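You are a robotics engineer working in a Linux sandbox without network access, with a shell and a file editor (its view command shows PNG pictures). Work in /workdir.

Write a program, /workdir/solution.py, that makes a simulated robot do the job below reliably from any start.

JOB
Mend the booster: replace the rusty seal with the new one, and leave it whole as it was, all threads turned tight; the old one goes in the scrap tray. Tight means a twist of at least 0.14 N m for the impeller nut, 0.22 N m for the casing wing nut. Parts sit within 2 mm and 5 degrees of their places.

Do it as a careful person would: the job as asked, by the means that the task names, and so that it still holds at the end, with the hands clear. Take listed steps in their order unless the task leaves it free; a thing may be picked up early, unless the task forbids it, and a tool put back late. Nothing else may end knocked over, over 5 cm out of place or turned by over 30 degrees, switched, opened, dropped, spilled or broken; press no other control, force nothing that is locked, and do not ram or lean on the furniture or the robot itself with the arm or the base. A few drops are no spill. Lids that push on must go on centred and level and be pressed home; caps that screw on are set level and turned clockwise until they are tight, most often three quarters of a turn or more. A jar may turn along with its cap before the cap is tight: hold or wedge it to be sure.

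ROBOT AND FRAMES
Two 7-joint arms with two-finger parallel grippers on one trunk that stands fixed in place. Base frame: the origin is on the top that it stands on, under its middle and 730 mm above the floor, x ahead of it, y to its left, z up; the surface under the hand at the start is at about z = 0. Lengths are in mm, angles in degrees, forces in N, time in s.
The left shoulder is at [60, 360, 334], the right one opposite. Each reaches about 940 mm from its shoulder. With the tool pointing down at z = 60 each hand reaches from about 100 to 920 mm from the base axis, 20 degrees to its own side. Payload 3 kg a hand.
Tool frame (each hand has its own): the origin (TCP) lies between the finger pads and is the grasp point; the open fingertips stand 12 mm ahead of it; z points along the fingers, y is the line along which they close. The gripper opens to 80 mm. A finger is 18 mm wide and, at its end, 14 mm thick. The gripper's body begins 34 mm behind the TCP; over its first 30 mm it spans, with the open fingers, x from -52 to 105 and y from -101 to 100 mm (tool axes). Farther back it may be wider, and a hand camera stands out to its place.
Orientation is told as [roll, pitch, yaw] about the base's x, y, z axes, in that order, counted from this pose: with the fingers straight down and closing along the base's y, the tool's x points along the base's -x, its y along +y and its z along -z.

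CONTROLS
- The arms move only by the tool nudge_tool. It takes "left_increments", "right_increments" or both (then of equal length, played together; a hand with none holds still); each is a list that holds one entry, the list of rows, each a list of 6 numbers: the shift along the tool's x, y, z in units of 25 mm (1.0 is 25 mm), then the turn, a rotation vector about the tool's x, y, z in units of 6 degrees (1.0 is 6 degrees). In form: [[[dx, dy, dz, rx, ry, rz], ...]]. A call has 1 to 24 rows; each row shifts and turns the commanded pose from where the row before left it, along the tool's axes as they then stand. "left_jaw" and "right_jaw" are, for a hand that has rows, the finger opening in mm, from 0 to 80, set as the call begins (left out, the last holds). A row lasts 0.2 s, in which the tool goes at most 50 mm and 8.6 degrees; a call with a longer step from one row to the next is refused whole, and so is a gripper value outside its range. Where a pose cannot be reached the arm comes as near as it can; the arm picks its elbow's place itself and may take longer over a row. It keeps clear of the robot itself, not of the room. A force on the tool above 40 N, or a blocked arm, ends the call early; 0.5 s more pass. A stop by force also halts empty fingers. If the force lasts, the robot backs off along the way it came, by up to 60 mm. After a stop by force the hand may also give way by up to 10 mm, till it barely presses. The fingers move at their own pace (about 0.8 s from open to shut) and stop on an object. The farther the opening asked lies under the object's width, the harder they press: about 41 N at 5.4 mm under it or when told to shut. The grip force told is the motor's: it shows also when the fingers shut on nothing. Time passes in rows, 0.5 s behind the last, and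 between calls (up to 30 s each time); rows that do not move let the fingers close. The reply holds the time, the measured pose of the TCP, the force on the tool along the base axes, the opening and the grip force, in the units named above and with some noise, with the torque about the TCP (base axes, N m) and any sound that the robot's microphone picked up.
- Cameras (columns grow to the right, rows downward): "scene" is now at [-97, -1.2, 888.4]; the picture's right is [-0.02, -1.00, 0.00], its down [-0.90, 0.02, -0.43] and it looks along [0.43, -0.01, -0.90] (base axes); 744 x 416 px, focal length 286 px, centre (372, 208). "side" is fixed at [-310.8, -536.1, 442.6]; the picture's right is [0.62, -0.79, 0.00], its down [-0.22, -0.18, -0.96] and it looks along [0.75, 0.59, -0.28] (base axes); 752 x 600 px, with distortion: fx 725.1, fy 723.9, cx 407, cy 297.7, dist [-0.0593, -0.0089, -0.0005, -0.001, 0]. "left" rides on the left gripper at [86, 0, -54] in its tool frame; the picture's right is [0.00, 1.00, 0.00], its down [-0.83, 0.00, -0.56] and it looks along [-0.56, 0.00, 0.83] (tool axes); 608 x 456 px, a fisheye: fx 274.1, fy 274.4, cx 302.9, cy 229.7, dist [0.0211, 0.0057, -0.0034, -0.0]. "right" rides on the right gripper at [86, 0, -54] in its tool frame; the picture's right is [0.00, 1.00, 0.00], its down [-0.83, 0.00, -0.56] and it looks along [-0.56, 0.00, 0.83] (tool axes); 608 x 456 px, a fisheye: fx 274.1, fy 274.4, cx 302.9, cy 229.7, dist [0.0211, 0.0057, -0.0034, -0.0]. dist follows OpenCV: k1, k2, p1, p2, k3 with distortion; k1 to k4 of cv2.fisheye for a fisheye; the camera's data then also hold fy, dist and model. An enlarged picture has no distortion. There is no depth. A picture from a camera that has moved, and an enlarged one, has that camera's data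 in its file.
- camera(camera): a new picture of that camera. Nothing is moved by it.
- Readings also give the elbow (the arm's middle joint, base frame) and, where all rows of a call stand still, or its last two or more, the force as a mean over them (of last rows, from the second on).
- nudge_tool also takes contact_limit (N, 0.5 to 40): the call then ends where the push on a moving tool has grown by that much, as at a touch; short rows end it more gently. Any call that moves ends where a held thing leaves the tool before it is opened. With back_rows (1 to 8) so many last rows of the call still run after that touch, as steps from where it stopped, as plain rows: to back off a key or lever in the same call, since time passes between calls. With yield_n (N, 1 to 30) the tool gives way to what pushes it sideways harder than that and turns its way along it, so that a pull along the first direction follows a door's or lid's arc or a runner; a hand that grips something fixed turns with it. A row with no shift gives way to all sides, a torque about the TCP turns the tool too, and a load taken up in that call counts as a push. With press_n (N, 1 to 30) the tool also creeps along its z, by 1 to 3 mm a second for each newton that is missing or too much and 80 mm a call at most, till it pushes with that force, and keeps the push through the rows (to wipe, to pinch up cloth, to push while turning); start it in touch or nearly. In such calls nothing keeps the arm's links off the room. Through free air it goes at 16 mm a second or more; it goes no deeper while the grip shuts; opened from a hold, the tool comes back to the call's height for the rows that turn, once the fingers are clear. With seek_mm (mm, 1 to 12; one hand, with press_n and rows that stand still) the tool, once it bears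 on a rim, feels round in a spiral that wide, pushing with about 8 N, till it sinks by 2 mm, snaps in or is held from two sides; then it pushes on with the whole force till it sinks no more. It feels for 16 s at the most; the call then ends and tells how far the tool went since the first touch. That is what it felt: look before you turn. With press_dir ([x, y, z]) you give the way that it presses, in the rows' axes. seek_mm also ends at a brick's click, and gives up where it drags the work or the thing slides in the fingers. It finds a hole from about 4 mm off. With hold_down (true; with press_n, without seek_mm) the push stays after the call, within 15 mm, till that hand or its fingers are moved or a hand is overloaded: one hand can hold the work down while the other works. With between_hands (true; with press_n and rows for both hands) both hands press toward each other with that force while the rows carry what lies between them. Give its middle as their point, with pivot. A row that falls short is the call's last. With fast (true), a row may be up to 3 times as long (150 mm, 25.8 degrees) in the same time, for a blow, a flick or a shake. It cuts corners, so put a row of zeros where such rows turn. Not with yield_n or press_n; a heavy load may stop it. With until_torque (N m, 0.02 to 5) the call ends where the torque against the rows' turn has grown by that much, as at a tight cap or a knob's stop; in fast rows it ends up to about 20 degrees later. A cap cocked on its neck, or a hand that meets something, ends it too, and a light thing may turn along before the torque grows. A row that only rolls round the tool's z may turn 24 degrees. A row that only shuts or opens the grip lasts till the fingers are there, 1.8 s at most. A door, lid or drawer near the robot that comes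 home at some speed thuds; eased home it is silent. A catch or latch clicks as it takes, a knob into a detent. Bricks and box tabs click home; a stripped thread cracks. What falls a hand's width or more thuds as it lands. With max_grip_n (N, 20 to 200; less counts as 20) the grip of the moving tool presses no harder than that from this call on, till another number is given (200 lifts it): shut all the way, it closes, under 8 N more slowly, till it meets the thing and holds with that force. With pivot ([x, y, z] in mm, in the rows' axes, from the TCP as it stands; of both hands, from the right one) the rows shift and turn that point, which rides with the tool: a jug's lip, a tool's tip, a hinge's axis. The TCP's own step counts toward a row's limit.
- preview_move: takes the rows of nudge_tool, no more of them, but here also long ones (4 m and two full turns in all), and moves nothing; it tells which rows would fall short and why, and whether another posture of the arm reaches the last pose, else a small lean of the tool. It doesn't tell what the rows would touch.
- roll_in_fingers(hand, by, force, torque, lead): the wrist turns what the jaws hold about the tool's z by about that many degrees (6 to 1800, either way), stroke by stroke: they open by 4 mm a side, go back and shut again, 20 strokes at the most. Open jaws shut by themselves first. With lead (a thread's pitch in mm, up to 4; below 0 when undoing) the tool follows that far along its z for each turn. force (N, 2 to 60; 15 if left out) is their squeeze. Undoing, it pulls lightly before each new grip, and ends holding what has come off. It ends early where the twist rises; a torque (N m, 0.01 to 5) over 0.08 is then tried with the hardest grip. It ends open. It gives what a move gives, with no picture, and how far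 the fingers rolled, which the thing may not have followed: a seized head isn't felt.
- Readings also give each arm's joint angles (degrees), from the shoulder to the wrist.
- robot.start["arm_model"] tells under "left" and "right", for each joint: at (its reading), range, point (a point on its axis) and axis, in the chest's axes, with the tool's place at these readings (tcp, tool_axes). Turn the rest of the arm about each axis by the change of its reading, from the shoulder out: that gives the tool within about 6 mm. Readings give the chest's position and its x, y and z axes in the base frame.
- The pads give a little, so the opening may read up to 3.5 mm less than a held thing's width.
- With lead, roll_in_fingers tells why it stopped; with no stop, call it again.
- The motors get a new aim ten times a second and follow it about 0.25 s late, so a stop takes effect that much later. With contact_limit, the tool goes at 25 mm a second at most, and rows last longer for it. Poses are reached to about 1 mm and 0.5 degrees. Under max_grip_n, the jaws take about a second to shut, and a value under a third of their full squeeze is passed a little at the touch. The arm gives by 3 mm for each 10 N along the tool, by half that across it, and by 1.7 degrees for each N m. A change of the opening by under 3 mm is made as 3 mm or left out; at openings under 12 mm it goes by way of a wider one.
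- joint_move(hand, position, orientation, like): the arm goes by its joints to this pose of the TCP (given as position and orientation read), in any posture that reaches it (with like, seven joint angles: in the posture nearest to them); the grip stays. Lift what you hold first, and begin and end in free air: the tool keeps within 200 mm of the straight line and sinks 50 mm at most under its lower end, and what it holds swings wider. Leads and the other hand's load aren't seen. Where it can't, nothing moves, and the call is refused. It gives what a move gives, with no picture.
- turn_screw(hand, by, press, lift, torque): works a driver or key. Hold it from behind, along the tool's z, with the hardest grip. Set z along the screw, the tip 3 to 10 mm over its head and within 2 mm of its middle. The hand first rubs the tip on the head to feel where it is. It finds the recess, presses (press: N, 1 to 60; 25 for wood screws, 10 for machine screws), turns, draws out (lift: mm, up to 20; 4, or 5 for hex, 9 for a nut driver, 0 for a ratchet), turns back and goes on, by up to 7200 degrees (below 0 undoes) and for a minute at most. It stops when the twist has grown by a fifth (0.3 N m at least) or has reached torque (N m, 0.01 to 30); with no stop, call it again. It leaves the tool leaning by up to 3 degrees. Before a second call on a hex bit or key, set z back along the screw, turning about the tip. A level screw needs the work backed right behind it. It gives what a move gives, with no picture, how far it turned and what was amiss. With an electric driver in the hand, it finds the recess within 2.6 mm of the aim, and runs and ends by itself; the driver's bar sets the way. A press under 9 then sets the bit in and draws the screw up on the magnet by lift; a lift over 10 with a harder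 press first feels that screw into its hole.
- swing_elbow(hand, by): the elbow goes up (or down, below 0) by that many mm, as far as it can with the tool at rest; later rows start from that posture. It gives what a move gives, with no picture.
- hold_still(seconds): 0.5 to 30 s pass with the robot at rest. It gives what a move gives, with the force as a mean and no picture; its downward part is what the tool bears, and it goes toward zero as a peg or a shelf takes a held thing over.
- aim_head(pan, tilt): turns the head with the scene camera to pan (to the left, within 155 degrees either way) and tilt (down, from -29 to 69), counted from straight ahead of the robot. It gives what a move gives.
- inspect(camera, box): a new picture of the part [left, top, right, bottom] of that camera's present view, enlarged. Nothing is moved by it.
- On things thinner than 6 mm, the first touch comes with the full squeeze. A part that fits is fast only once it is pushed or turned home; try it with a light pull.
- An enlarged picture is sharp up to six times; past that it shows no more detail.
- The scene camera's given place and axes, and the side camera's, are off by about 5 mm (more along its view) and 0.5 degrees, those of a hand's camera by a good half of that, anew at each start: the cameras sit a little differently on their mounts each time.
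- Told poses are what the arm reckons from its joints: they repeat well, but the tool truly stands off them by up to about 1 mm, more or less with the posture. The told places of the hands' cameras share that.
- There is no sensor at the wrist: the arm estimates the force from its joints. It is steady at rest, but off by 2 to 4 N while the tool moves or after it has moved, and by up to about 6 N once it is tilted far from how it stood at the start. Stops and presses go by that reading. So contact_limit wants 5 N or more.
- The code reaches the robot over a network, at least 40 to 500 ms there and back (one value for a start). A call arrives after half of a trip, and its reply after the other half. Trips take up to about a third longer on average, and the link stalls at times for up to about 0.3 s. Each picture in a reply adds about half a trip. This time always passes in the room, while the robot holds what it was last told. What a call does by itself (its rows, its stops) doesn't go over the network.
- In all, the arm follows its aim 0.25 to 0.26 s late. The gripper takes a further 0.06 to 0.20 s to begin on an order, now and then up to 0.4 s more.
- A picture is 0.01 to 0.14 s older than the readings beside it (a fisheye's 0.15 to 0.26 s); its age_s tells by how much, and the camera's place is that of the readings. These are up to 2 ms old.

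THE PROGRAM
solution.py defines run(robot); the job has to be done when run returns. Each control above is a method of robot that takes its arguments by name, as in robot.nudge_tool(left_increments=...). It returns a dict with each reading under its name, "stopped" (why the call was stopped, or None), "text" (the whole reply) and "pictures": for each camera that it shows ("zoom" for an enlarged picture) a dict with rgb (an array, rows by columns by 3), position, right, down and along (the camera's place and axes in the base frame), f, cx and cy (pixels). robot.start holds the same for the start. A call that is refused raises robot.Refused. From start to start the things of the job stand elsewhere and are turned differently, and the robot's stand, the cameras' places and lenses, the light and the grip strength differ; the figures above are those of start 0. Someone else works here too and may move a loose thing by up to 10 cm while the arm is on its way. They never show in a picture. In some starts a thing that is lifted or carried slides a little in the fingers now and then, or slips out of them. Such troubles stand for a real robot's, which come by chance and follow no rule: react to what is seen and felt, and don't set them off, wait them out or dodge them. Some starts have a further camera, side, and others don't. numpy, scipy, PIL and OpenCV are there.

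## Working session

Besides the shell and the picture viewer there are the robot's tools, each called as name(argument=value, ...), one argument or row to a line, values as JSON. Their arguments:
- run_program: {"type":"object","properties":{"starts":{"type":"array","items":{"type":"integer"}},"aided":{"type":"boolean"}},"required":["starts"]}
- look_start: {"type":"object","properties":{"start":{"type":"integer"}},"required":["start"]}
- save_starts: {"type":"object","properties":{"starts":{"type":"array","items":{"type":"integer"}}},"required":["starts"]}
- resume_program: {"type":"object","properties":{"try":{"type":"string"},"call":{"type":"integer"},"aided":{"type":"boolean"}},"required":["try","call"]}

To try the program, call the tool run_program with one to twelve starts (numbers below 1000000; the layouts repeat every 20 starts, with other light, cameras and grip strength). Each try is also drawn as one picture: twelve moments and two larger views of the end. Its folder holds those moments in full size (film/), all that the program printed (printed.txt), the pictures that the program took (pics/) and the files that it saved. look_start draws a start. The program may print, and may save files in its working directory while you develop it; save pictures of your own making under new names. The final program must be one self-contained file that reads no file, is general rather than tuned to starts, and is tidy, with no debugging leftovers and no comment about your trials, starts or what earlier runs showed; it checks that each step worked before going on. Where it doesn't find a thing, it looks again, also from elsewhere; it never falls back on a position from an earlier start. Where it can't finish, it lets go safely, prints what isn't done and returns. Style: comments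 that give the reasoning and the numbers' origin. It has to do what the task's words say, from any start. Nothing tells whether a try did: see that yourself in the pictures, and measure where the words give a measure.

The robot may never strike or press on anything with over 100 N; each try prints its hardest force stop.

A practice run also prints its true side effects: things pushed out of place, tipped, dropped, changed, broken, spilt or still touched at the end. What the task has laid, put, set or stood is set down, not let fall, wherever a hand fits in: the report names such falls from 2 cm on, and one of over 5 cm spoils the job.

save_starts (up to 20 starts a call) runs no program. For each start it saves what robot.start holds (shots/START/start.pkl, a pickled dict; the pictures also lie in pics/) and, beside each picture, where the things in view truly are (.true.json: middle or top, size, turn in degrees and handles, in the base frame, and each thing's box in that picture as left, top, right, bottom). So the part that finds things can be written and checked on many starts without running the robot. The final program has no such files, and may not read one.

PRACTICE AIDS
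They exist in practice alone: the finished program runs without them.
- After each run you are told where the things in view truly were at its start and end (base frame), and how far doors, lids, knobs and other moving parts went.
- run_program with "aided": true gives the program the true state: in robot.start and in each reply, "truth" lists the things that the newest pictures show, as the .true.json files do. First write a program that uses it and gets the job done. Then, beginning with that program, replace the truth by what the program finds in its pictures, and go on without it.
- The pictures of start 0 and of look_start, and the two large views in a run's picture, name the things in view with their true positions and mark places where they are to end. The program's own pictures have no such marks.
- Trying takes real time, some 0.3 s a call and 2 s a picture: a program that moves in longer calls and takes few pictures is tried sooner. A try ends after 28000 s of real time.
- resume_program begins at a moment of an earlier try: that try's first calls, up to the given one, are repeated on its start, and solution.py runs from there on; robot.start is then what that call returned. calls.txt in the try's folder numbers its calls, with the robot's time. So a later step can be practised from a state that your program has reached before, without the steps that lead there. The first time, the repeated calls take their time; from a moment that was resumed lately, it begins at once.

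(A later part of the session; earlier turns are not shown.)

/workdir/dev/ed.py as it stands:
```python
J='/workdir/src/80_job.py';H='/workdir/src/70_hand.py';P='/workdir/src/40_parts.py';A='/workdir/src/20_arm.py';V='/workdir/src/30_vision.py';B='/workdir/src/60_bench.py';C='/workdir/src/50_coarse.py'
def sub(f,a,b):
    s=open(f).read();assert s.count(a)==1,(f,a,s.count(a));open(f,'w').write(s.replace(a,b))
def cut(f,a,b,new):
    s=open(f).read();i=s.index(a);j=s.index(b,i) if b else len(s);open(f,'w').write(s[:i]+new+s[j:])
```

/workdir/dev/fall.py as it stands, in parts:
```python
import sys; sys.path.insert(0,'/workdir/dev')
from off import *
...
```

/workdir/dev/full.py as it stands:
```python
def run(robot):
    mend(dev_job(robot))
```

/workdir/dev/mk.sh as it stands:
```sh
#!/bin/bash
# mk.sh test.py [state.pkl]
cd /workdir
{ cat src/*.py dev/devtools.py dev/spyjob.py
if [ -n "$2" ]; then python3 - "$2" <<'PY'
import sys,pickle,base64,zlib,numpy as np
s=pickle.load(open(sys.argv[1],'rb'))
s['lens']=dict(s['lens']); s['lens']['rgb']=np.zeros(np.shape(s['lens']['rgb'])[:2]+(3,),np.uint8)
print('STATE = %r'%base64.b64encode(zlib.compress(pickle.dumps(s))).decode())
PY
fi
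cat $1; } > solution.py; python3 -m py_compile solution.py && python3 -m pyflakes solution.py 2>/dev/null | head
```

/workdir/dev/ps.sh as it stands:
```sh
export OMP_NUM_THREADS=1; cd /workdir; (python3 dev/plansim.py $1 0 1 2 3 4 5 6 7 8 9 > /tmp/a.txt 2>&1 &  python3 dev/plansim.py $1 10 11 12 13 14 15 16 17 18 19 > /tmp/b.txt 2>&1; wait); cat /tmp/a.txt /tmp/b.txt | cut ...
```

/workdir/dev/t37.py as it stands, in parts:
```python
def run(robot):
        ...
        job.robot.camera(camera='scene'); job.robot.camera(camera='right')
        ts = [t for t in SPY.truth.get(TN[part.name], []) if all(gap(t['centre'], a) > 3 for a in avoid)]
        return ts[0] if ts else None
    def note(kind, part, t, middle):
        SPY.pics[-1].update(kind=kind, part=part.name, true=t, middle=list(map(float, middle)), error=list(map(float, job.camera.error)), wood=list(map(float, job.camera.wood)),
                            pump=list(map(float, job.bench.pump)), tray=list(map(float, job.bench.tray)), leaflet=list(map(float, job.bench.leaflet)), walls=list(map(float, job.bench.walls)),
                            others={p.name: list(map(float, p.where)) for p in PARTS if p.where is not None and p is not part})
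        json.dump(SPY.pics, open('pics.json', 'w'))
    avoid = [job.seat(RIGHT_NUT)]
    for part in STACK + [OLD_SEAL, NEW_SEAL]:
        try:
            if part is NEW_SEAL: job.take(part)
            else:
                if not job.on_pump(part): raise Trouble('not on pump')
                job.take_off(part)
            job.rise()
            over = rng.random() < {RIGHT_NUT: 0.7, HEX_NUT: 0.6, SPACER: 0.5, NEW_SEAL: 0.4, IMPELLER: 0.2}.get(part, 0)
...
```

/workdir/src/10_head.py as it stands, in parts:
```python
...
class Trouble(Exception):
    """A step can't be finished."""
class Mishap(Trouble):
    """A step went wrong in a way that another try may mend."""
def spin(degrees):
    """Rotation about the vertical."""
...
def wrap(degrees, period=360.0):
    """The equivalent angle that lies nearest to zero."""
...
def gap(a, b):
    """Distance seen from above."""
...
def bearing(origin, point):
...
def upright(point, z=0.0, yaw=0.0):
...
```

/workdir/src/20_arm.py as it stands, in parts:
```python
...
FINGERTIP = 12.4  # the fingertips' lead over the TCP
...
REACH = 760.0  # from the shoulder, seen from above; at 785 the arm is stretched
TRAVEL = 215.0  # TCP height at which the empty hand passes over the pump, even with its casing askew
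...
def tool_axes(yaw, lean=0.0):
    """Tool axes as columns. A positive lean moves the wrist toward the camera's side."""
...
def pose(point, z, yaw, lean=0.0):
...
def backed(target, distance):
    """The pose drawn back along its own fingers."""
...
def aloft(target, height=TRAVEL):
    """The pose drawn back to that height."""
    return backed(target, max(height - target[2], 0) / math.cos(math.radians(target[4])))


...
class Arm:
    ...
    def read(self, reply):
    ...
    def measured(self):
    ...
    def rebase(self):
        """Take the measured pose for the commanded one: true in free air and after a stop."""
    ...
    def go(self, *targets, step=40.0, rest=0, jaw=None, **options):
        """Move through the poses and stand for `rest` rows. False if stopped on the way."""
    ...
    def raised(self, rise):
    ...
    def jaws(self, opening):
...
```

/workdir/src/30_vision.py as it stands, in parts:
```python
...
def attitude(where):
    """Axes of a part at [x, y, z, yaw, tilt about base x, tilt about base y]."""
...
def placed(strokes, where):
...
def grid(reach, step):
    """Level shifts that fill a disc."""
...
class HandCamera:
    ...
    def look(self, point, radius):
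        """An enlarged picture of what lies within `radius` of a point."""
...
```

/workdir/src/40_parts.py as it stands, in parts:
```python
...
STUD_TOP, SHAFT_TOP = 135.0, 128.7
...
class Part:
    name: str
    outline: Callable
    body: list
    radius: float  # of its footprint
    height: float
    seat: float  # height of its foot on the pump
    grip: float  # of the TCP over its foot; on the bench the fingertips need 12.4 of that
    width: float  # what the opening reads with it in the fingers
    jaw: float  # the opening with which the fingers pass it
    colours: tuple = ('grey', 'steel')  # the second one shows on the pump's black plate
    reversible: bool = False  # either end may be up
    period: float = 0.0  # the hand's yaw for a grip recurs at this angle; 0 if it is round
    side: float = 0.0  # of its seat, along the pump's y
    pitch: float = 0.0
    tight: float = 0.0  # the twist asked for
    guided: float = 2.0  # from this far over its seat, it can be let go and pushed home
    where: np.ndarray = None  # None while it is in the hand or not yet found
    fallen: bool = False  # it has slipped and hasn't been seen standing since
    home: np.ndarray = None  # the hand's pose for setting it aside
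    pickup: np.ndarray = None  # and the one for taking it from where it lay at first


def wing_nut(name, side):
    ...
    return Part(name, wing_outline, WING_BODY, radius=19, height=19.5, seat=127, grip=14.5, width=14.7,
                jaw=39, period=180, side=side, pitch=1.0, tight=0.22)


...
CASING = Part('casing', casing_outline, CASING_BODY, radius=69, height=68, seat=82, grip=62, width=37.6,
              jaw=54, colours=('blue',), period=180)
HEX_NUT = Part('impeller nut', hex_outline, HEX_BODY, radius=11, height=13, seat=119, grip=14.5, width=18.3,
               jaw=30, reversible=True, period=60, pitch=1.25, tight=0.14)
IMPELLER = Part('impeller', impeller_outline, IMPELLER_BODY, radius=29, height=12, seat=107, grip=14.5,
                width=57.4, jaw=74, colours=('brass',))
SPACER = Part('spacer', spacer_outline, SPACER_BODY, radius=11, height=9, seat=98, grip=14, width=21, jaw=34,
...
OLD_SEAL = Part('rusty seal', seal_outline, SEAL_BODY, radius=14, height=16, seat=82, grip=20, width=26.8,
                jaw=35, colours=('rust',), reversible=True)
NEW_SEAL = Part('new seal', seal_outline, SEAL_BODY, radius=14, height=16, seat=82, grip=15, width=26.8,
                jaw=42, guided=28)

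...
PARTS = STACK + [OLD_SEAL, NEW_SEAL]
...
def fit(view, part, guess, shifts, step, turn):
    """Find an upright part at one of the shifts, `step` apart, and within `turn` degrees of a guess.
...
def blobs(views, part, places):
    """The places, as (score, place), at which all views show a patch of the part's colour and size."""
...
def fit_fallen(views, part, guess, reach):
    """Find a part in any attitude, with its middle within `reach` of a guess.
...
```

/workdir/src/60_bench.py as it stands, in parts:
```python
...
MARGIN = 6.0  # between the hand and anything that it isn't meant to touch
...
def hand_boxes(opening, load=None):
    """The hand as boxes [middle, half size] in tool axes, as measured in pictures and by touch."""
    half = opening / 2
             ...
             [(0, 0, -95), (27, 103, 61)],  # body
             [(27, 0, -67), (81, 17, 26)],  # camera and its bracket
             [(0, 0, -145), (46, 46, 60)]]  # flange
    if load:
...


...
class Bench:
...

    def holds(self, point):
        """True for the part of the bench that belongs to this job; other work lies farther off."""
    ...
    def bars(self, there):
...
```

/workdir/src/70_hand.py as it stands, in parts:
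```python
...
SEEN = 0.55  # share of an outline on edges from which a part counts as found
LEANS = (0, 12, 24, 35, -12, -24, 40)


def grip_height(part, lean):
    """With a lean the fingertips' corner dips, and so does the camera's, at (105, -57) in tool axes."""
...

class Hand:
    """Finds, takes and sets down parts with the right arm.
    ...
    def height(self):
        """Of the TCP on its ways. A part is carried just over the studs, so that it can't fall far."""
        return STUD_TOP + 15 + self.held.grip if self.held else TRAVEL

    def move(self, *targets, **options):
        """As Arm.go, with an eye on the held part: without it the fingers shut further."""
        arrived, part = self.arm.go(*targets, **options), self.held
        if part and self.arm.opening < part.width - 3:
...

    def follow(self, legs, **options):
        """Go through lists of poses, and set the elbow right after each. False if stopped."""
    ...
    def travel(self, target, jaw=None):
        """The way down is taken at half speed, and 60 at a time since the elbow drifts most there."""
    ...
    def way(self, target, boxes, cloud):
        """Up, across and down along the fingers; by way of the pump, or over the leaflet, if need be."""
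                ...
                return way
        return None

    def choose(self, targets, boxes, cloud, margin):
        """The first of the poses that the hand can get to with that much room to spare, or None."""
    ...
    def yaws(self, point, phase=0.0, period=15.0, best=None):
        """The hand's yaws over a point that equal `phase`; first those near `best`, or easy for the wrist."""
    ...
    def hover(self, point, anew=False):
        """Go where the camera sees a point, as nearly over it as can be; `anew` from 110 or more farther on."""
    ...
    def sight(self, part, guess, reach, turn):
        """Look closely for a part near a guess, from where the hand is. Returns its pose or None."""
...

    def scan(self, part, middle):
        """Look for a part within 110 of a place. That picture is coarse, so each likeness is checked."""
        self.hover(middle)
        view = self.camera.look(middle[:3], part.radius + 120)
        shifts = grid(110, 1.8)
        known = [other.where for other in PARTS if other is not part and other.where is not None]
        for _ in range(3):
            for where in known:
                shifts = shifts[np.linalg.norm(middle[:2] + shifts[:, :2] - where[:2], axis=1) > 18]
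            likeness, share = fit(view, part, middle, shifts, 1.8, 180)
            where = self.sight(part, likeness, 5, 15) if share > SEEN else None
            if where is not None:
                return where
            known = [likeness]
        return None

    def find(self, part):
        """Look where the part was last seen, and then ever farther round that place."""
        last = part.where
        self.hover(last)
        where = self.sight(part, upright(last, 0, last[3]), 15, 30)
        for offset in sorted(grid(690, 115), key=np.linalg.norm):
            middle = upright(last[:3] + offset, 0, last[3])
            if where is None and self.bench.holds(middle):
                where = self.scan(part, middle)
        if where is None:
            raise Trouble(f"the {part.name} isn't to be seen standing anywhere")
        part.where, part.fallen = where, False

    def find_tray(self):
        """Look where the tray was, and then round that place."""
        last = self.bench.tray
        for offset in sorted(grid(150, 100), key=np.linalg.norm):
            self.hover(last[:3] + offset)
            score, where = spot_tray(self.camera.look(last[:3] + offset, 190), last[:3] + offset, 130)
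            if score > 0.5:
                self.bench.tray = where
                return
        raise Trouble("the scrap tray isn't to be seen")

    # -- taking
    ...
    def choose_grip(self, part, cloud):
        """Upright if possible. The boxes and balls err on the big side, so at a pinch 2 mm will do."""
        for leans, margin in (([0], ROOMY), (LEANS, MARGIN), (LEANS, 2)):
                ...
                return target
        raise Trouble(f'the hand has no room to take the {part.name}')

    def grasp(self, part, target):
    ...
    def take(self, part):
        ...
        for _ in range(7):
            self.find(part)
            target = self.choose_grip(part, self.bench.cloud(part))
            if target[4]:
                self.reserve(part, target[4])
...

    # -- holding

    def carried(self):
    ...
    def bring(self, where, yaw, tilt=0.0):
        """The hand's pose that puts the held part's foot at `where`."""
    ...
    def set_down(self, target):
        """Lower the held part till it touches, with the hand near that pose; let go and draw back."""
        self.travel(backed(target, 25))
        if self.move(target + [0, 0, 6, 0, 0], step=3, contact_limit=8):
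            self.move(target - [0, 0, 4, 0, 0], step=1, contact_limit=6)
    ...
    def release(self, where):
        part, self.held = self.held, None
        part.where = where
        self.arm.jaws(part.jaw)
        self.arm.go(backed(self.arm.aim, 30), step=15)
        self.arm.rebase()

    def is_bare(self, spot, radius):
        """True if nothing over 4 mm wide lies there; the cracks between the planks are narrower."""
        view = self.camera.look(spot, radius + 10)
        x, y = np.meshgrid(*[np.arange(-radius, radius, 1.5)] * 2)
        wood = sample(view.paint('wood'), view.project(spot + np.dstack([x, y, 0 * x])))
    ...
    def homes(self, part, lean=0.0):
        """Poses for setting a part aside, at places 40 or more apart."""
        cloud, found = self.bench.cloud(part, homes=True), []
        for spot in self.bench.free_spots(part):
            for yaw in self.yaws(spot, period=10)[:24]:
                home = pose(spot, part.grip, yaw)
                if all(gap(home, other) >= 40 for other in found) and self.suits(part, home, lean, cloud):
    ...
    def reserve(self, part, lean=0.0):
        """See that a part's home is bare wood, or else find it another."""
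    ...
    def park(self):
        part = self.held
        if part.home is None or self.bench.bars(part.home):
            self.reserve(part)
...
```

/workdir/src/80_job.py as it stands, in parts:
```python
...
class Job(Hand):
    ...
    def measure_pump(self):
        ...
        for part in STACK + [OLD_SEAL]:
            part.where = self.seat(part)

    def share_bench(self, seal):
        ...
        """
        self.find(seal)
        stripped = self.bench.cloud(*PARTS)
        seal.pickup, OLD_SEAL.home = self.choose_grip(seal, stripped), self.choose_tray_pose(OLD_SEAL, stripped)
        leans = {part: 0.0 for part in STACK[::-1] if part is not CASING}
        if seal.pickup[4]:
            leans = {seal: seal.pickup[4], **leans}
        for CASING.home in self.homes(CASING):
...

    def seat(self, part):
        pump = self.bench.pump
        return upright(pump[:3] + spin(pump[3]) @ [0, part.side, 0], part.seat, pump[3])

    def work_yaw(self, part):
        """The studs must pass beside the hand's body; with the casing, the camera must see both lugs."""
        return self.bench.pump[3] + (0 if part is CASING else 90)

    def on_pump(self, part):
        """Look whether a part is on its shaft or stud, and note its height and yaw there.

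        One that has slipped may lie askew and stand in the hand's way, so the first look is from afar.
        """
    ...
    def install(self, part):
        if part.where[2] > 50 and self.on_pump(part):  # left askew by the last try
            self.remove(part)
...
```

```bash
cd /workdir && cat > /tmp/e.py <<'E'
import sys; sys.path.insert(0,'/workdir/dev')
from ed import *
sub(A,'''    """The pose drawn back to that height."""
    return backed(target, max(height - target[2], 0) / math.cos(math.radians(target[4])))
''','''    """The pose drawn back to that height, or straight up if the fingers lie too flat for that."""
    rise = max(height - target[2], 0)
    if abs(target[4]) > 42:
        return target + [0, 0, rise, 0, 0]
    return backed(target, rise / math.cos(math.radians(target[4])))
''')
sub(P,'''    colours: tuple =''','''    proof: float  # share of its body's edges that shows it lying somewhere; lookalikes stay under that
    colours: tuple =''')
sub(P,"jaw=39, period","jaw=39, proof=0.5, period")
sub(P,"jaw=54, colours","jaw=54, proof=0.5, colours")
sub(P,"jaw=30, rev","jaw=30, proof=0.63, rev")
sub(P,"jaw=74, colours","jaw=74, proof=0.6, colours")
sub(P,'''jaw=34,
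              rev''','''jaw=34,
              proof=0.75, rev''')
sub(P,"jaw=35, colours","jaw=35, proof=0.53, colours")
sub(P,"jaw=42, guided","jaw=42, proof=0.53, guided")
sub(B,"[(0, 0, -145), (46, 46, 60)]]  # flange","[(0, 0, -175), (46, 46, 90)]]  # flange and last joint")
sub(B,'''    def holds(self, point):''','''    def seat(self, part):
        return upright(self.pump[:3] + spin(self.pump[3]) @ [0, part.side, 0], part.seat, self.pump[3])

    def vacant(self, places, part):
        """Those of the places at which nothing else is known to be."""
        others = [[*other.where[:2], other.where[2] + other.height / 2, min(other.radius, 30)]
                  for other in PARTS if other is not part and other.where is not None]
        for *middle, radius in [*self.cloud(part), *others, [*self.pump[:3], 52]]:
            places = places[np.linalg.norm(places - middle, axis=1) > radius + 1]
        return places

    def holds(self, point):''')
cut(J,"    def seat(self, part):","    def work_yaw",'')
s=open(J).read().replace('self.seat(','self.bench.seat(');open(J,'w').write(s)
cut(H,"def grip_height(","class Hand:",'''def stilt(lean):
    """How high the TCP has to stay over a top: the hand's lowest corner is a fingertip's or the bracket's."""
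    corners = np.array([(9, 0, FINGERTIP), (-9, 0, FINGERTIP), (105, 0, -57), (-52, 0, -43)])
    return (-corners @ tool_axes(0, lean)[2] + [0.7, 0.7, 3, 3]).max()


def grip_height(part, lean):
    return max(part.grip + 9.5 * abs(math.sin(math.radians(lean))), stilt(lean))


''')
sub(H,'''        """Of the TCP on its ways. A part is carried just over the studs, so that it can't fall far."""
        return STUD_TOP + 15 + self.held.grip if self.held else TRAVEL
''','''        """Of the TCP on its ways. A part is carried just over the studs, so that it can't fall far."""
        part = self.held
        return STUD_TOP + 15 + part.grip + part.fallen * part.radius / 2 if part else TRAVEL
''')
cut(H,"        arrived, part = self.arm.go(*targets","    def follow",'''        part, start = self.held, self.arm.position
        arrived = self.arm.go(*targets, **options)
        if part and self.arm.opening < (THINNEST if part.fallen else part.width - 3):
            self.held, part.where, part.fallen = None, upright(start), True
            raise Mishap(f'the {part.name} slipped out of the fingers')
        return arrived

''')
sub(H,"LEANS = (0, 12, 24, 35, -12, -24, 40)\n","LEANS = (0, 12, 24, 35, -12, -24, 40)\nTHINNEST = 2.0  # a wing is 4 thick, and the pads give\n")
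cut(H,"    def scan(self, part, middle):","    def find_tray",'''    def scan(self, part, middle):
        """The same within 110, as far as someone may move it. That picture is coarse, so likenesses are checked."""
        view = self.camera.look(middle[:3], part.radius + 120)
        shifts = grid(110, 1.8)
        known = [other.where for other in PARTS if other is not part and other.where is not None]
        for _ in range(3):
            for where in known:
                shifts = shifts[np.linalg.norm(middle[:2] + shifts[:, :2] - where[:2], axis=1) > 18]
            likeness, share = fit(view, part, middle, shifts, 1.8, 180)
            where = self.sight(part, likeness, 5, 15) if share > SEEN else None
            if where is not None:
                return where
            known = [likeness]
        return None

    def two_views(self, point, radius):
        """Pictures of a place from two sides, or none if the hand can't get there."""
        views = []
        try:
            for anew in (False, True):
                self.hover(point, anew)
                views.append(self.camera.look(point, radius))
        except Trouble:
            return []
        return views

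    def suspects(self, part):
        """Places where a fallen part's middle may be: likely ones ever farther round, then doubtful ones."""
        bench, level, doubtful = self.bench, max(part.height / 2, 10), []
        last, top = upright(part.where, level)[:3], bench.pump[:3] + [0, 0, 120]
        # Over the pump it is mostly caught by the tip of its own shaft or stud.
        yield upright(bench.seat(part), 140 if part.side else 123)[:3] if gap(last, top) < 70 else last
        stations = [spot for spot in last + grid(690, 115) if bench.holds(spot) and gap(spot, bench.shoulder) < REACH + 80]
        for station in sorted([top] + stations, key=lambda spot: gap(spot, last) - spot[2] / 2):
            if station is top:
                shifts = np.concatenate([grid(75, 3) + [0, 0, z] for z in range(-30, 31, 5)])
            else:
                shifts = grid(110, 2.5)
            places, views = bench.vacant(station + shifts, part), self.two_views(station, 100 if station is top else 130)
            for rank, (score, place) in enumerate(blobs(views, part, places) if views and len(places) else []):
                if score > 0.28 and rank < 4:
                    yield place
                else:
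                    doubtful.append((score, place))
        for _, place in sorted(doubtful, key=lambda entry: -entry[0])[:40]:
            yield place

    def hunt(self, part):
        """The pose of a part that may lie anywhere and anyhow."""
        reach, tried = 20 if part.radius > 20 else 10, []  # how far a patch of colour may be off its middle
        for place in self.suspects(part):
            if all(np.linalg.norm(place - other) > reach / 2 for other in tried):
                tried.append(place)
                views = self.two_views(place, min(part.radius, 42) + reach + 8)
                where, share = fit_fallen(views, part, place, reach) if views else (None, 0)
                if share >= part.proof:
                    return where
        raise Trouble(f"the {part.name} isn't to be seen anywhere")

    def find(self, part):
        """Look where the part stood and round that place; hunt for it if it isn't there or has fallen."""
        last, where = upright(part.where, 0, part.where[3]), None
        if not part.fallen and part.where[2] < 50:
            self.hover(last)
            where = self.sight(part, last, 15, 30)
            where = self.scan(part, last) if where is None else where
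        if where is None:
            part.where = self.hunt(part)
            if np.hypot(*part.where[4:]) < 15 and part.where[2] < 8 and gap(part.where, self.bench.tray) > 60:
                where = self.sight(part, upright(part.where), 4, 180)
        part.fallen = where is None
        part.where = part.where if part.fallen else where

''')
sub(H,'''        """Upright if possible. The boxes and balls err on the big side, so at a pinch 2 mm will do."""''','''        """Upright if possible, or None. The boxes and balls err on the big side, so at a pinch 2 will do."""''')
sub(H,'''        raise Trouble(f'the hand has no room to take the {part.name}')
''','''        return None
''')
sub(H,'''            self.find(part)
            target = self.choose_grip(part, self.bench.cloud(part))
            if target[4]:''','''            target = self.stand(part)
            if target[4]:''')
sub(H,'''    # -- holding
''','''    def stand(self, part):
        """See to it that a part stands on the bench with room to be taken. Returns the pose for that."""
        for _ in range(7):
            self.find(part)
            target = None if part.fallen else self.choose_grip(part, self.bench.cloud(part))
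            if target is not None:
                return target
            self.salvage(part)
        raise Trouble(f"the {part.name} couldn't be stood upright")

    # -- picking up what has fallen

    def holds(self, part, points, leans):
        """Ways to pick up a part with these points: (pose, opening, lean for setting it down).

        Those come first that leave it most nearly upright; from 12 degrees it rocks onto its foot.
        """
        top, floor, ways = attitude(part.where)[:, 2], points[:, 2].min(), []
        for yaw, lean in itertools.product(self.yaws(part.where, bearing((0, 0), top)), leans):
            # Low over the bench the wrist is about straight; it can't lean toward the shoulder.
            if lean and abs(wrap(yaw + 180 * (lean > 0) - bearing(self.arm.shoulder, part.where))) > 125:
                continue
            axes = tool_axes(yaw, lean)
            across = points @ axes[:, 1]
            left, right = (points[side * across > (side * across).max() - 1].mean(0) for side in (-1, 1))
            skew = math.degrees(math.acos(min(np.ptp(across) / np.linalg.norm(right - left), 1)))
            # The very tips take it; if it lies lower than they reach, their low corner does.
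            tcp = (left + right) / 2 - (FINGERTIP - 4) * axes[:, 2]
            tcp -= np.sign(lean) * np.clip(floor + stilt(lean) - tcp[2], 0, 4.5) * axes[:, 0]
            target = pose(tcp, max(tcp[2], floor + stilt(lean)), yaw, lean)
            for final in (0, 15, -15, 30, -30, -45, -55):
                upness = tool_axes(yaw, final)[2] @ axes.T @ top
                tilt = math.degrees(math.acos(np.clip(abs(upness) if part.reversible else upness, -1, 1)))
                ways.append((max(tilt, 12) + 0.2 * (abs(lean) + abs(final)) + skew, target, np.ptp(across) + 12, final))
        return [way[1:] for way in sorted(ways, key=lambda way: way[0])]

    def choose_hold(self, part, points):
        """At a pinch the fingers may brush low things, which are loose or flat; the touch stops them."""
        cloud = self.bench.cloud(part)
        tall = cloud[cloud[:, 2] + cloud[:, 3] > 30]
        for leans, near, margin in ((LEANS + (-35, -45), cloud, MARGIN), (LEANS, cloud, 0), ((0, 12, -12), tall, -2.5)):
            failed = []
            for target, jaw, final in self.holds(part, points, leans):
                if not any(target is other for other in failed):
                    if self.choose([target], hand_boxes(jaw), near, margin) is not None:
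                        return target, jaw, final
                    failed.append(target)
        raise Trouble(f'the hand has no room to take the {part.name}')

    def salvage(self, part):
        """Pick up a part however it lies, and set it down in the open, turned toward upright."""
        arm = self.arm
        points = placed(np.concatenate(part.body[:1] if part is CASING else part.body)[:, 0], part.where)
        if points[:, 2].min() < 5.5:  # it is on the bench: heights are seen up to 3 too high
            points[:, 2] -= points[:, 2].min()
        target, jaw, final = self.choose_hold(part, points)
        part.fallen, part.home = True, None if final else part.home
        self.reserve(part, final)
        self.travel(backed(target, 45), jaw=jaw)
        arm.go(target, step=3, contact_limit=8)
        if arm.position[2] < target[2] + 8:
            arm.jaws(0)
        if not THINNEST < arm.opening < jaw - 4:
            self.bench.barred.append(target)
            self.let_go(jaw)
            return
        hand, turned = arm.measured(), tool_axes(0, final)
        hanging = (np.vstack([points, part.where[:3]]) - hand[:3]) @ tool_axes(*hand[3:]) @ turned.T
        foot = np.array([*hanging.mean(0)[:2], min(hanging[:, 2].min(), -stilt(final))])
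        self.held, self.hold, last, part.where = part, np.array([*(foot @ turned), 0, final]), part.where, None
        if last[2] > 50 and not self.move(arm.raised(STUD_TOP + 10 - last[2]), step=4):  # it may be on the shaft
            self.release(last)
            raise Mishap(f'the {part.name} is caught on the pump')
        self.park()

    # -- holding
''')
sub(H,"        self.travel(backed(target, 25))\n","        self.travel(aloft(target, target[2] + 25))\n")
cut(H,"        part, self.held = self.held, None\n        part.where = where","    def is_bare",'''        part, self.held = self.held, None
        part.where = where
        self.let_go(max(part.jaw, self.arm.opening + 8))

    def let_go(self, jaw):
        self.arm.jaws(jaw)
        self.arm.go(backed(self.arm.aim, 30), step=15)
        self.arm.rebase()

''')
sub(H,'''        """Poses for setting a part aside, at places 40 or more apart."""''','''        """Poses for setting a part aside, at places 40 or more apart.

        A fallen one may stay on its side, so it is laid across the arm: that way the hand can lean.
        """''')
sub(H,'''            for yaw in self.yaws(spot, period=10)[:24]:
''','''            across = self.yaws(spot, bearing(self.arm.shoulder, spot) + 90, 180)
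            for yaw in across if part.fallen and lean else self.yaws(spot, period=10)[:24]:
''')
cut(H,"        if part.home is None or self.bench.bars(part.home):",None,'''        if part.home is None or self.bench.bars(self.bring(upright(part.home), part.home[3])):
            self.reserve(part, round(self.hold[4]))
        self.set_down(self.bring(upright(part.home), part.home[3]))
''')
# ---- job
sub(J,'''        self.find(seal)
        stripped''','''        self.stand(seal)
        stripped''')
sub(J,"        if seal.pickup[4]:\n","        if seal.pickup is not None and seal.pickup[4]:\n")
sub(J,'''        self.find(part)
        if self.bench.hinders''','''        self.stand(part)
        if self.bench.hinders''')
sub(J,'''        if where is None:
            raise Mishap(f"the {part.name} isn't to be seen in the tray")''','''        if where is None:
            part.fallen = True
            raise Mishap(f"the {part.name} isn't to be seen in the tray")''')
sub(J,"        if part.where[2] > 50 and self.on_pump(part):  # left askew by the last try","        if (part.fallen or part.where[2] > 50) and self.on_pump(part):  # left there by the last try")
E
python3 /tmp/e.py; sed -i 's/job\.seat(/job.bench.seat(/g' dev/*.py; dev/mk.sh dev/full.py; bash dev/ps.sh 0
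```

```text
Traceback (most recent call last):
  File "/workdir/dev/plansim.py", line 61, in <module>
    for s in map(int,sys.argv[2:]): sim(s,np.random.default_rng(seed*100+s) if seed else None)
                                    ~~~^^^^^^^^^^^^^^^^^^^^^^^^^^^^^^^^^^^^^^^^^^^^^^^^^^^^^^^
  File "/workdir/dev/plansim.py", line 45, in sim
    job.hover(b.tray); job.share_bench(NEW_SEAL)
    ~~~~~~~~~^^^^^^^^
  File "src", line 1074, in hover
  File "src", line 1026, in travel
  File "src", line 1003, in follow
  File "src", line 993, in move
AttributeError: 'FArm' object has no attribute 'position'
Traceback (most recent call last):
  File "/workdir/dev/plansim.py", line 61, in <module>
    for s in map(int,sys.argv[2:]): sim(s,np.random.default_rng(seed*100+s) if seed else None)
                                    ~~~^^^^^^^^^^^^^^^^^^^^^^^^^^^^^^^^^^^^^^^^^^^^^^^^^^^^^^^
  File "/workdir/dev/plansim.py", line 45, in sim
    job.hover(b.tray); job.share_bench(NEW_SEAL)
    ~~~~~~~~~^^^^^^^^
  File "src", line 1074, in hover
  File "src", line 1026, in travel
  File "src", line 1003, in follow
  File "src", line 993, in move
AttributeError: 'FArm' object has no attribute 'position'
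```

```bash
cd /workdir; ls; wc -l src/*; cat dev/plansim.py; cat dev/ps.sh; cat dev/mk.sh
```

```text
__pycache__
dev
pics
runs
shots
solution.py
src
start0
   53 src/10_head.py
  185 src/20_arm.py
  283 src/30_vision.py
  250 src/40_parts.py
   46 src/50_coarse.py
  135 src/60_bench.py
  436 src/70_hand.py
  366 src/80_job.py
 1754 total
import sys,time; sys.path.insert(0,'/workdir/dev')
from lay import *
OWN=np.array([[60,360,z,101] for z in range(0,420,30)]+[[60,360,333,118]]+[[0,0,z,35] for z in range(0,120,20)],float)
class FArm(Arm):
    def __init__(s): s.shoulder=np.array([60,-360.]); s.opening=80; s.n=0; s.stop=''
    def can_reach(s,*targets):
        poses=between(s.aim,targets,10,3)
        if min(map(s.span,poses))<min(FOLDED,s.span(s.aim)-1): return False
        s.n+=1
        if max(map(s.span,poses))>785: return False
        if any(abs(p[3]-s.middle_yaw(p))>162 for p in poses): return False
        return JOB.bench.clearance(poses[::2]+poses[-1:],hand_boxes(80)[2:],OWN)>0
    def untwist(s): pass
    def raise_elbow(s): pass
    def trim(s,g): pass
    def go(s,*t,jaw=None,**o):
        s.aim=t[-1].copy(); s.top=max([getattr(s,'top',0)]+[p[2] for p in t])
        if jaw is not None: s.opening=jaw
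        return True
class FJob(Job):
    def __init__(s,b): s.arm=FArm(); s.bench=b; s.held=None; s.arm.aim=pose(b.pump,215,90)
    def is_bare(s,*a): return True
    def find(s,p): s.hover(p.where)
def carry(job,part,target):
    job.held=part; job.arm.opening=part.width; part.where=None; job.travel(backed(target,25)); job.arm.aim=target.copy(); job.held=None
def fetch(job,part,out):
    job.hover(part.where); t=job.choose_grip(part,job.bench.cloud(part))
    c=job.bench.clearance([t],hand_boxes(part.jaw),job.bench.cloud(part))
    if t[4] or c<10: out.append('%s lean%d c%.0f'%(part.name,t[4],c))
    if t[4]:
        if len(out)>9: raise Trouble('loop')
        job.reserve(part,t[4]); job.travel(backed(t,50),jaw=part.jaw); job.arm.aim=t.copy()
        h=part.home.copy(); h[4]=t[4]; h[2]=t[2]; carry(job,part,h); 
        c=job.bench.clearance([h],hand_boxes(part.jaw),job.bench.cloud(part)); out.append('repark c%.0f'%c)
        part.where=upright(part.home,0,part.home[3]); return fetch(job,part,out)
    job.travel(backed(t,50),jaw=part.jaw); job.arm.aim=t.copy()
    carry(job,part,pose(job.bench.seat(part),140+part.grip,job.work_yaw(part))); part.where=job.bench.seat(part); part.home=part.pickup=None
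def sim(s,rng=None):
    global JOB
    b=layout(s)
    if rng is not None:
        b.leaflet[:2]+=rng.normal(0,4,2); b.leaflet[3]+=rng.normal(0,1)
    JOB=job=FJob(b); out=[]; t0=time.time()
    try:
        job.hover(b.tray); job.share_bench(NEW_SEAL)
        out.append(' '.join('%d,%d'%tuple(p.home[:2]) for p in STACK))
        for part in STACK:
            job.reserve(part); job.travel(pose(job.bench.seat(part),180,job.work_yaw(part)),jaw=part.jaw)
            job.arm.aim[3]=job.arm.middle_yaw(job.bench.seat(part))+90 if part.pitch else job.arm.aim[3]
            carry(job,part,part.home); part.where=upright(part.home,0,part.home[3]+(rng.uniform(-29,29) if rng is not None and part.side else 0))
        part=OLD_SEAL; job.travel(pose(job.bench.seat(part),170,90),jaw=35); job.held=part; part.where=None; job.arm.opening=27; job.hold=np.array([0,0,20,0,0.])
        job.hover(b.tray); t=job.choose_tray_pose(part,b.cloud())
        if t is None: raise Trouble('tray')
        if t[4]: out.append('tray lean %d'%t[4])
        carry(job,part,t); part.where=upright(t,4); job.hover(b.tray)
        for part in [NEW_SEAL]+STACK[::-1]: fetch(job,part,out)
    except Trouble as e: out.append('FAIL %s'%e)
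    print(s,'prev',job.arm.n,'top',int(job.arm.top),'%.0fs'%(time.time()-t0),' | '.join(out),flush=True)
if __name__=='__main__':
    seed=int(sys.argv[1])
    for s in map(int,sys.argv[2:]): sim(s,np.random.default_rng(seed*100+s) if seed else None)
export OMP_NUM_THREADS=1; cd /workdir; (python3 dev/plansim.py $1 0 1 2 3 4 5 6 7 8 9 > /tmp/a.txt 2>&1 &  python3 dev/plansim.py $1 10 11 12 13 14 15 16 17 18 19 > /tmp/b.txt 2>&1; wait); cat /tmp/a.txt /tmp/b.txt | cut -c1-230
#!/bin/bash
# mk.sh test.py [state.pkl]
cd /workdir
{ cat src/*.py dev/devtools.py dev/spyjob.py
if [ -n "$2" ]; then python3 - "$2" <<'PY'
import sys,pickle,base64,zlib,numpy as np
s=pickle.load(open(sys.argv[1],'rb'))
s['lens']=dict(s['lens']); s['lens']['rgb']=np.zeros(np.shape(s['lens']['rgb'])[:2]+(3,),np.uint8)
print('STATE = %r'%base64.b64encode(zlib.compress(pickle.dumps(s))).decode())
PY
fi
cat $1; } > solution.py; python3 -m py_compile solution.py && python3 -m pyflakes solution.py 2>/dev/null | head
```

```bash
cd /workdir; cat src/10_head.py src/20_arm.py
```

```text
"""Replace the rusty shaft seal of the booster pump.

The leaflet shows the stack on the upright motor: seal, spacer, impeller and impeller nut on the
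shaft, and the casing over them, held by two wing nuts. The pump is fixed to the bench, so the right
arm does all the work and the left one keeps out of its way.

Lengths are in mm, angles in degrees, forces in N and torques in N m, in the base frame unless said
otherwise. A hand's pose is [x, y, z, yaw, lean]. A thing's `where` is [x, y, z, yaw, tilt about x,
tilt about y], taken at the middle of its foot. The parts' sizes were measured in enlarged pictures.
"""
import itertools
import math
from dataclasses import dataclass
from typing import Callable

import cv2
import numpy as np
from scipy.optimize import least_squares
from scipy.spatial.transform import Rotation


class Trouble(Exception):
    """A step can't be finished."""


class Mishap(Trouble):
    """A step went wrong in a way that another try may mend."""


def spin(degrees):
    """Rotation about the vertical."""
    c, s = math.cos(math.radians(degrees)), math.sin(math.radians(degrees))
    return np.array([[c, -s, 0.0], [s, c, 0.0], [0.0, 0.0, 1.0]])


def wrap(degrees, period=360.0):
    """The equivalent angle that lies nearest to zero."""
    return (degrees + period / 2) % period - period / 2


def gap(a, b):
    """Distance seen from above."""
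    return math.hypot(a[0] - b[0], a[1] - b[1])


def bearing(origin, point):
    return math.degrees(math.atan2(point[1] - origin[1], point[0] - origin[0]))


def upright(point, z=0.0, yaw=0.0):
    return np.array([point[0], point[1], z, yaw, 0.0, 0.0])


# ------------------------------------------------------------------ the arms

DOWN = np.diag([-1.0, 1.0, -1.0])  # tool axes at roll = pitch = yaw = 0
FINGERTIP = 12.4  # the fingertips' lead over the TCP
WRIST = 207.0  # behind the TCP
FOLDED = 305.0  # with the wrist nearer to its shoulder, seen from above, the elbow swings out and down
REACH = 760.0  # from the shoulder, seen from above; at 785 the arm is stretched
TRAVEL = 215.0  # TCP height at which the empty hand passes over the pump, even with its casing askew
STILL = [[0.0] * 6]  # a row that doesn't move


def tool_axes(yaw, lean=0.0):
    """Tool axes as columns. A positive lean moves the wrist toward the camera's side."""
    return spin(yaw) @ DOWN @ Rotation.from_euler('y', -lean, degrees=True).as_matrix()


def pose(point, z, yaw, lean=0.0):
    return np.array([point[0], point[1], z, yaw, lean], float)


def backed(target, distance):
    """The pose drawn back along its own fingers."""
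    return target - np.append(tool_axes(*target[3:])[:, 2] * distance, [0, 0])


def aloft(target, height=TRAVEL):
    """The pose drawn back to that height, or straight up if the fingers lie too flat for that."""
    rise = max(height - target[2], 0)
    if abs(target[4]) > 42:
        return target + [0, 0, rise, 0, 0]
    return backed(target, rise / math.cos(math.radians(target[4])))


def between(start, targets, step, turn):
    """Poses from `start` through the targets, at most `step` mm and `turn` degrees apart."""
    poses = []
    for target in targets:
        change = target - start
        count = math.ceil(max(np.linalg.norm(change[:3]) / step, np.linalg.norm(change[3:]) / turn))
        poses += [start + change * (i + 1) / count for i in range(count)]
        start = target
    return poses or [start]


class Arm:
    """One arm. Rows are relative to a commanded pose that can't be read, so it is tracked in `aim`."""

    def __init__(self, robot, side):
        self.robot, self.side = robot, side
        self.shoulder = np.array(robot.start['arm_model'][side]['point'][0][:2])
        self.aim = np.zeros(5)
        self.read(robot.start)
        self.rebase()

    def read(self, reply):
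        self.position = np.array(reply[self.side + '_position'], float)
        angles = reply[self.side + '_orientation']
        self.axes = Rotation.from_euler('xyz', angles, degrees=True).as_matrix() @ DOWN
        self.force = np.array(reply[self.side + '_ft_force'], float)
        self.twist = reply[self.side + '_moment'][2]
        self.opening = reply[self.side + '_opening']
        self.elbow = np.array(reply[self.side + '_elbow'], float)
        self.joints = reply[self.side + '_joint angles']
        self.stop = reply['stopped'] or ''

    def measured(self):
        closing = self.axes[:, 1]
        yaw = math.degrees(math.atan2(-closing[0], closing[1]))
        yaw = self.aim[3] + wrap(yaw - self.aim[3])  # yaw counts on past 180, as the wrist does
        return np.array([*self.position, yaw, -math.degrees(math.asin(self.axes[2, 0]))])

    def rebase(self):
        """Take the measured pose for the commanded one: true in free air and after a stop."""
        self.aim, self.aim_axes = self.measured(), self.axes

    def middle_yaw(self, point):
        """The hand's yaw over a point when the last joint is mid-range; it has 164 either way."""
        return bearing(self.shoulder, point) + 45

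    def span(self, there):
        """From the shoulder to the wrist, seen from above."""
        return gap(backed(there, WRIST), self.shoulder)

    def unfolded(self, there):
        """The pose moved straight away from the shoulder, as far as the elbow needs to stay up."""
        outward = spin(bearing(self.shoulder, backed(there, WRIST)))[:, 0]
        return there + [*outward * max(FOLDED + 3 - self.span(there), 0), 0, 0]

    def rows(self, poses):
        rows, axes, place = [], self.aim_axes, self.aim[:3]
        for there in poses:
            turned = tool_axes(*there[3:])
            turn = Rotation.from_matrix(axes.T @ turned).as_rotvec(degrees=True)
            rows.append([*(axes.T @ (there[:3] - place) / 25), *(turn / 6)])
            axes, place = turned, there[:3]
        return np.array(rows).tolist()

    def play(self, rows, jaw=None, **options):
        """Send rows, 24 to a call. False if they were cut short."""
        if jaw is not None:
            options[self.side + '_jaw'] = float(np.clip(jaw, 0, 80))
        for i in range(0, len(rows), 24):
            options[self.side + '_increments'] = [rows[i:i + 24]]
            reply = self.robot.nudge_tool(**options)
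            self.read(reply)
            if 'out of reach' in reply['text'] and not self.stop:
                self.stop = 'out of reach'
            if "on the row's line" in self.stop:  # a touch; it is only ever sought straight ahead
                ahead = self.aim_axes @ rows[i][:3] / np.linalg.norm(rows[i][:3])
                self.aim[:3] += ahead * (ahead @ (self.position - self.aim[:3]))
            elif self.stop:
                self.rebase()
            if self.stop:
                return False
        return True

    def go(self, *targets, step=40.0, rest=0, jaw=None, **options):
        """Move through the poses and stand for `rest` rows. False if stopped on the way."""
        rows = self.rows(between(self.aim, targets, step, 7.5))  # a row may turn by 8.6
        arrived = self.play(rows + STILL * rest, jaw, **options)
        if arrived:
            self.aim, self.aim_axes = targets[-1].copy(), tool_axes(*targets[-1][3:])
        return arrived

    def twirl(self, *moves, jaw=None, lead_in=(), **options):
        """Moves (rows, turn, rise) along the fingers' own axis, about which a row may turn by 24."""
        rows = [[0.0, 0.0, -rise / count / 25, 0.0, 0.0, -turn / count / 6]
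                for count, turn, rise in moves for _ in range(count)]
        arrived = self.play([*lead_in, *np.array(rows).tolist()], jaw, **options)
        if arrived:
            _, turn, rise = np.sum(moves, axis=0)
            self.aim = self.aim + [*(-rise * self.aim_axes[:, 2]), turn, 0]
            self.aim_axes = self.aim_axes @ spin(-turn)
        return arrived

    def settle(self, target):
        """Go to a near pose in free air and take out the tracking's drift."""
        for _ in range(3):
            if not self.go(target, step=10, rest=1):
                return False
            self.trim(0.7)
            if np.abs(self.position - target[:3]).max() < 0.4:
                break
        return True

    def trim(self, gain):
        """In free air, put a share of the miss down to drift; the rest is the arm's scatter of 0.3 mm."""
        self.aim[:3] += gain * (self.position - self.aim[:3])

    def raised(self, rise):
        return self.aim + [0, 0, rise, 0, 0]

    def jaws(self, opening):
        self.play(STILL, opening)

    def raise_elbow(self):
        """Left to itself the elbow drifts sideways, and the forearm would sweep where it isn't expected."""
        aside = ((self.elbow[:2] - self.shoulder) @ spin(bearing(self.shoulder, self.position))[:2, :2])[1]
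        if abs(aside) > 25:
            self.read(self.robot.swing_elbow(hand=self.side, by=200))

    def untwist(self):
        """With the upper arm upright, joints 1 and 3 can wind against each other unseen."""
        turn = Rotation.from_matrix(tool_axes(*self.aim[3:]) @ DOWN).as_euler('xyz', degrees=True)
        for _ in range(3):
            if abs(self.joints[2]) < 75:
                return
            like = self.joints + np.sign(self.joints[2]) * np.array([60, 0, -60, 0, 0, 0, 0])
            try:
                self.read(self.robot.joint_move(hand=self.side, position=self.aim[:3].tolist(),
                                                orientation=turn.tolist(), like=like.tolist()))
            except self.robot.Refused:
                return  # a wound posture still works; it only leaves less range
            self.rebase()

    def can_reach(self, *targets):
        """The robot's own verdict on a way; it knows its joints, its trunk and the other arm."""
        poses = between(self.aim, targets, 10, 3)
        if min(map(self.span, poses)) < min(FOLDED, self.span(self.aim) - 1):
            return False
        poses = [poses[round(i)] for i in np.linspace(len(poses) - 1, 0, 24, endpoint=False)[::-1]]
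        reply = self.robot.preview_move(**{self.side + '_increments': [self.rows(poses)]})
        return 'every row is in reach' in reply['text']
```

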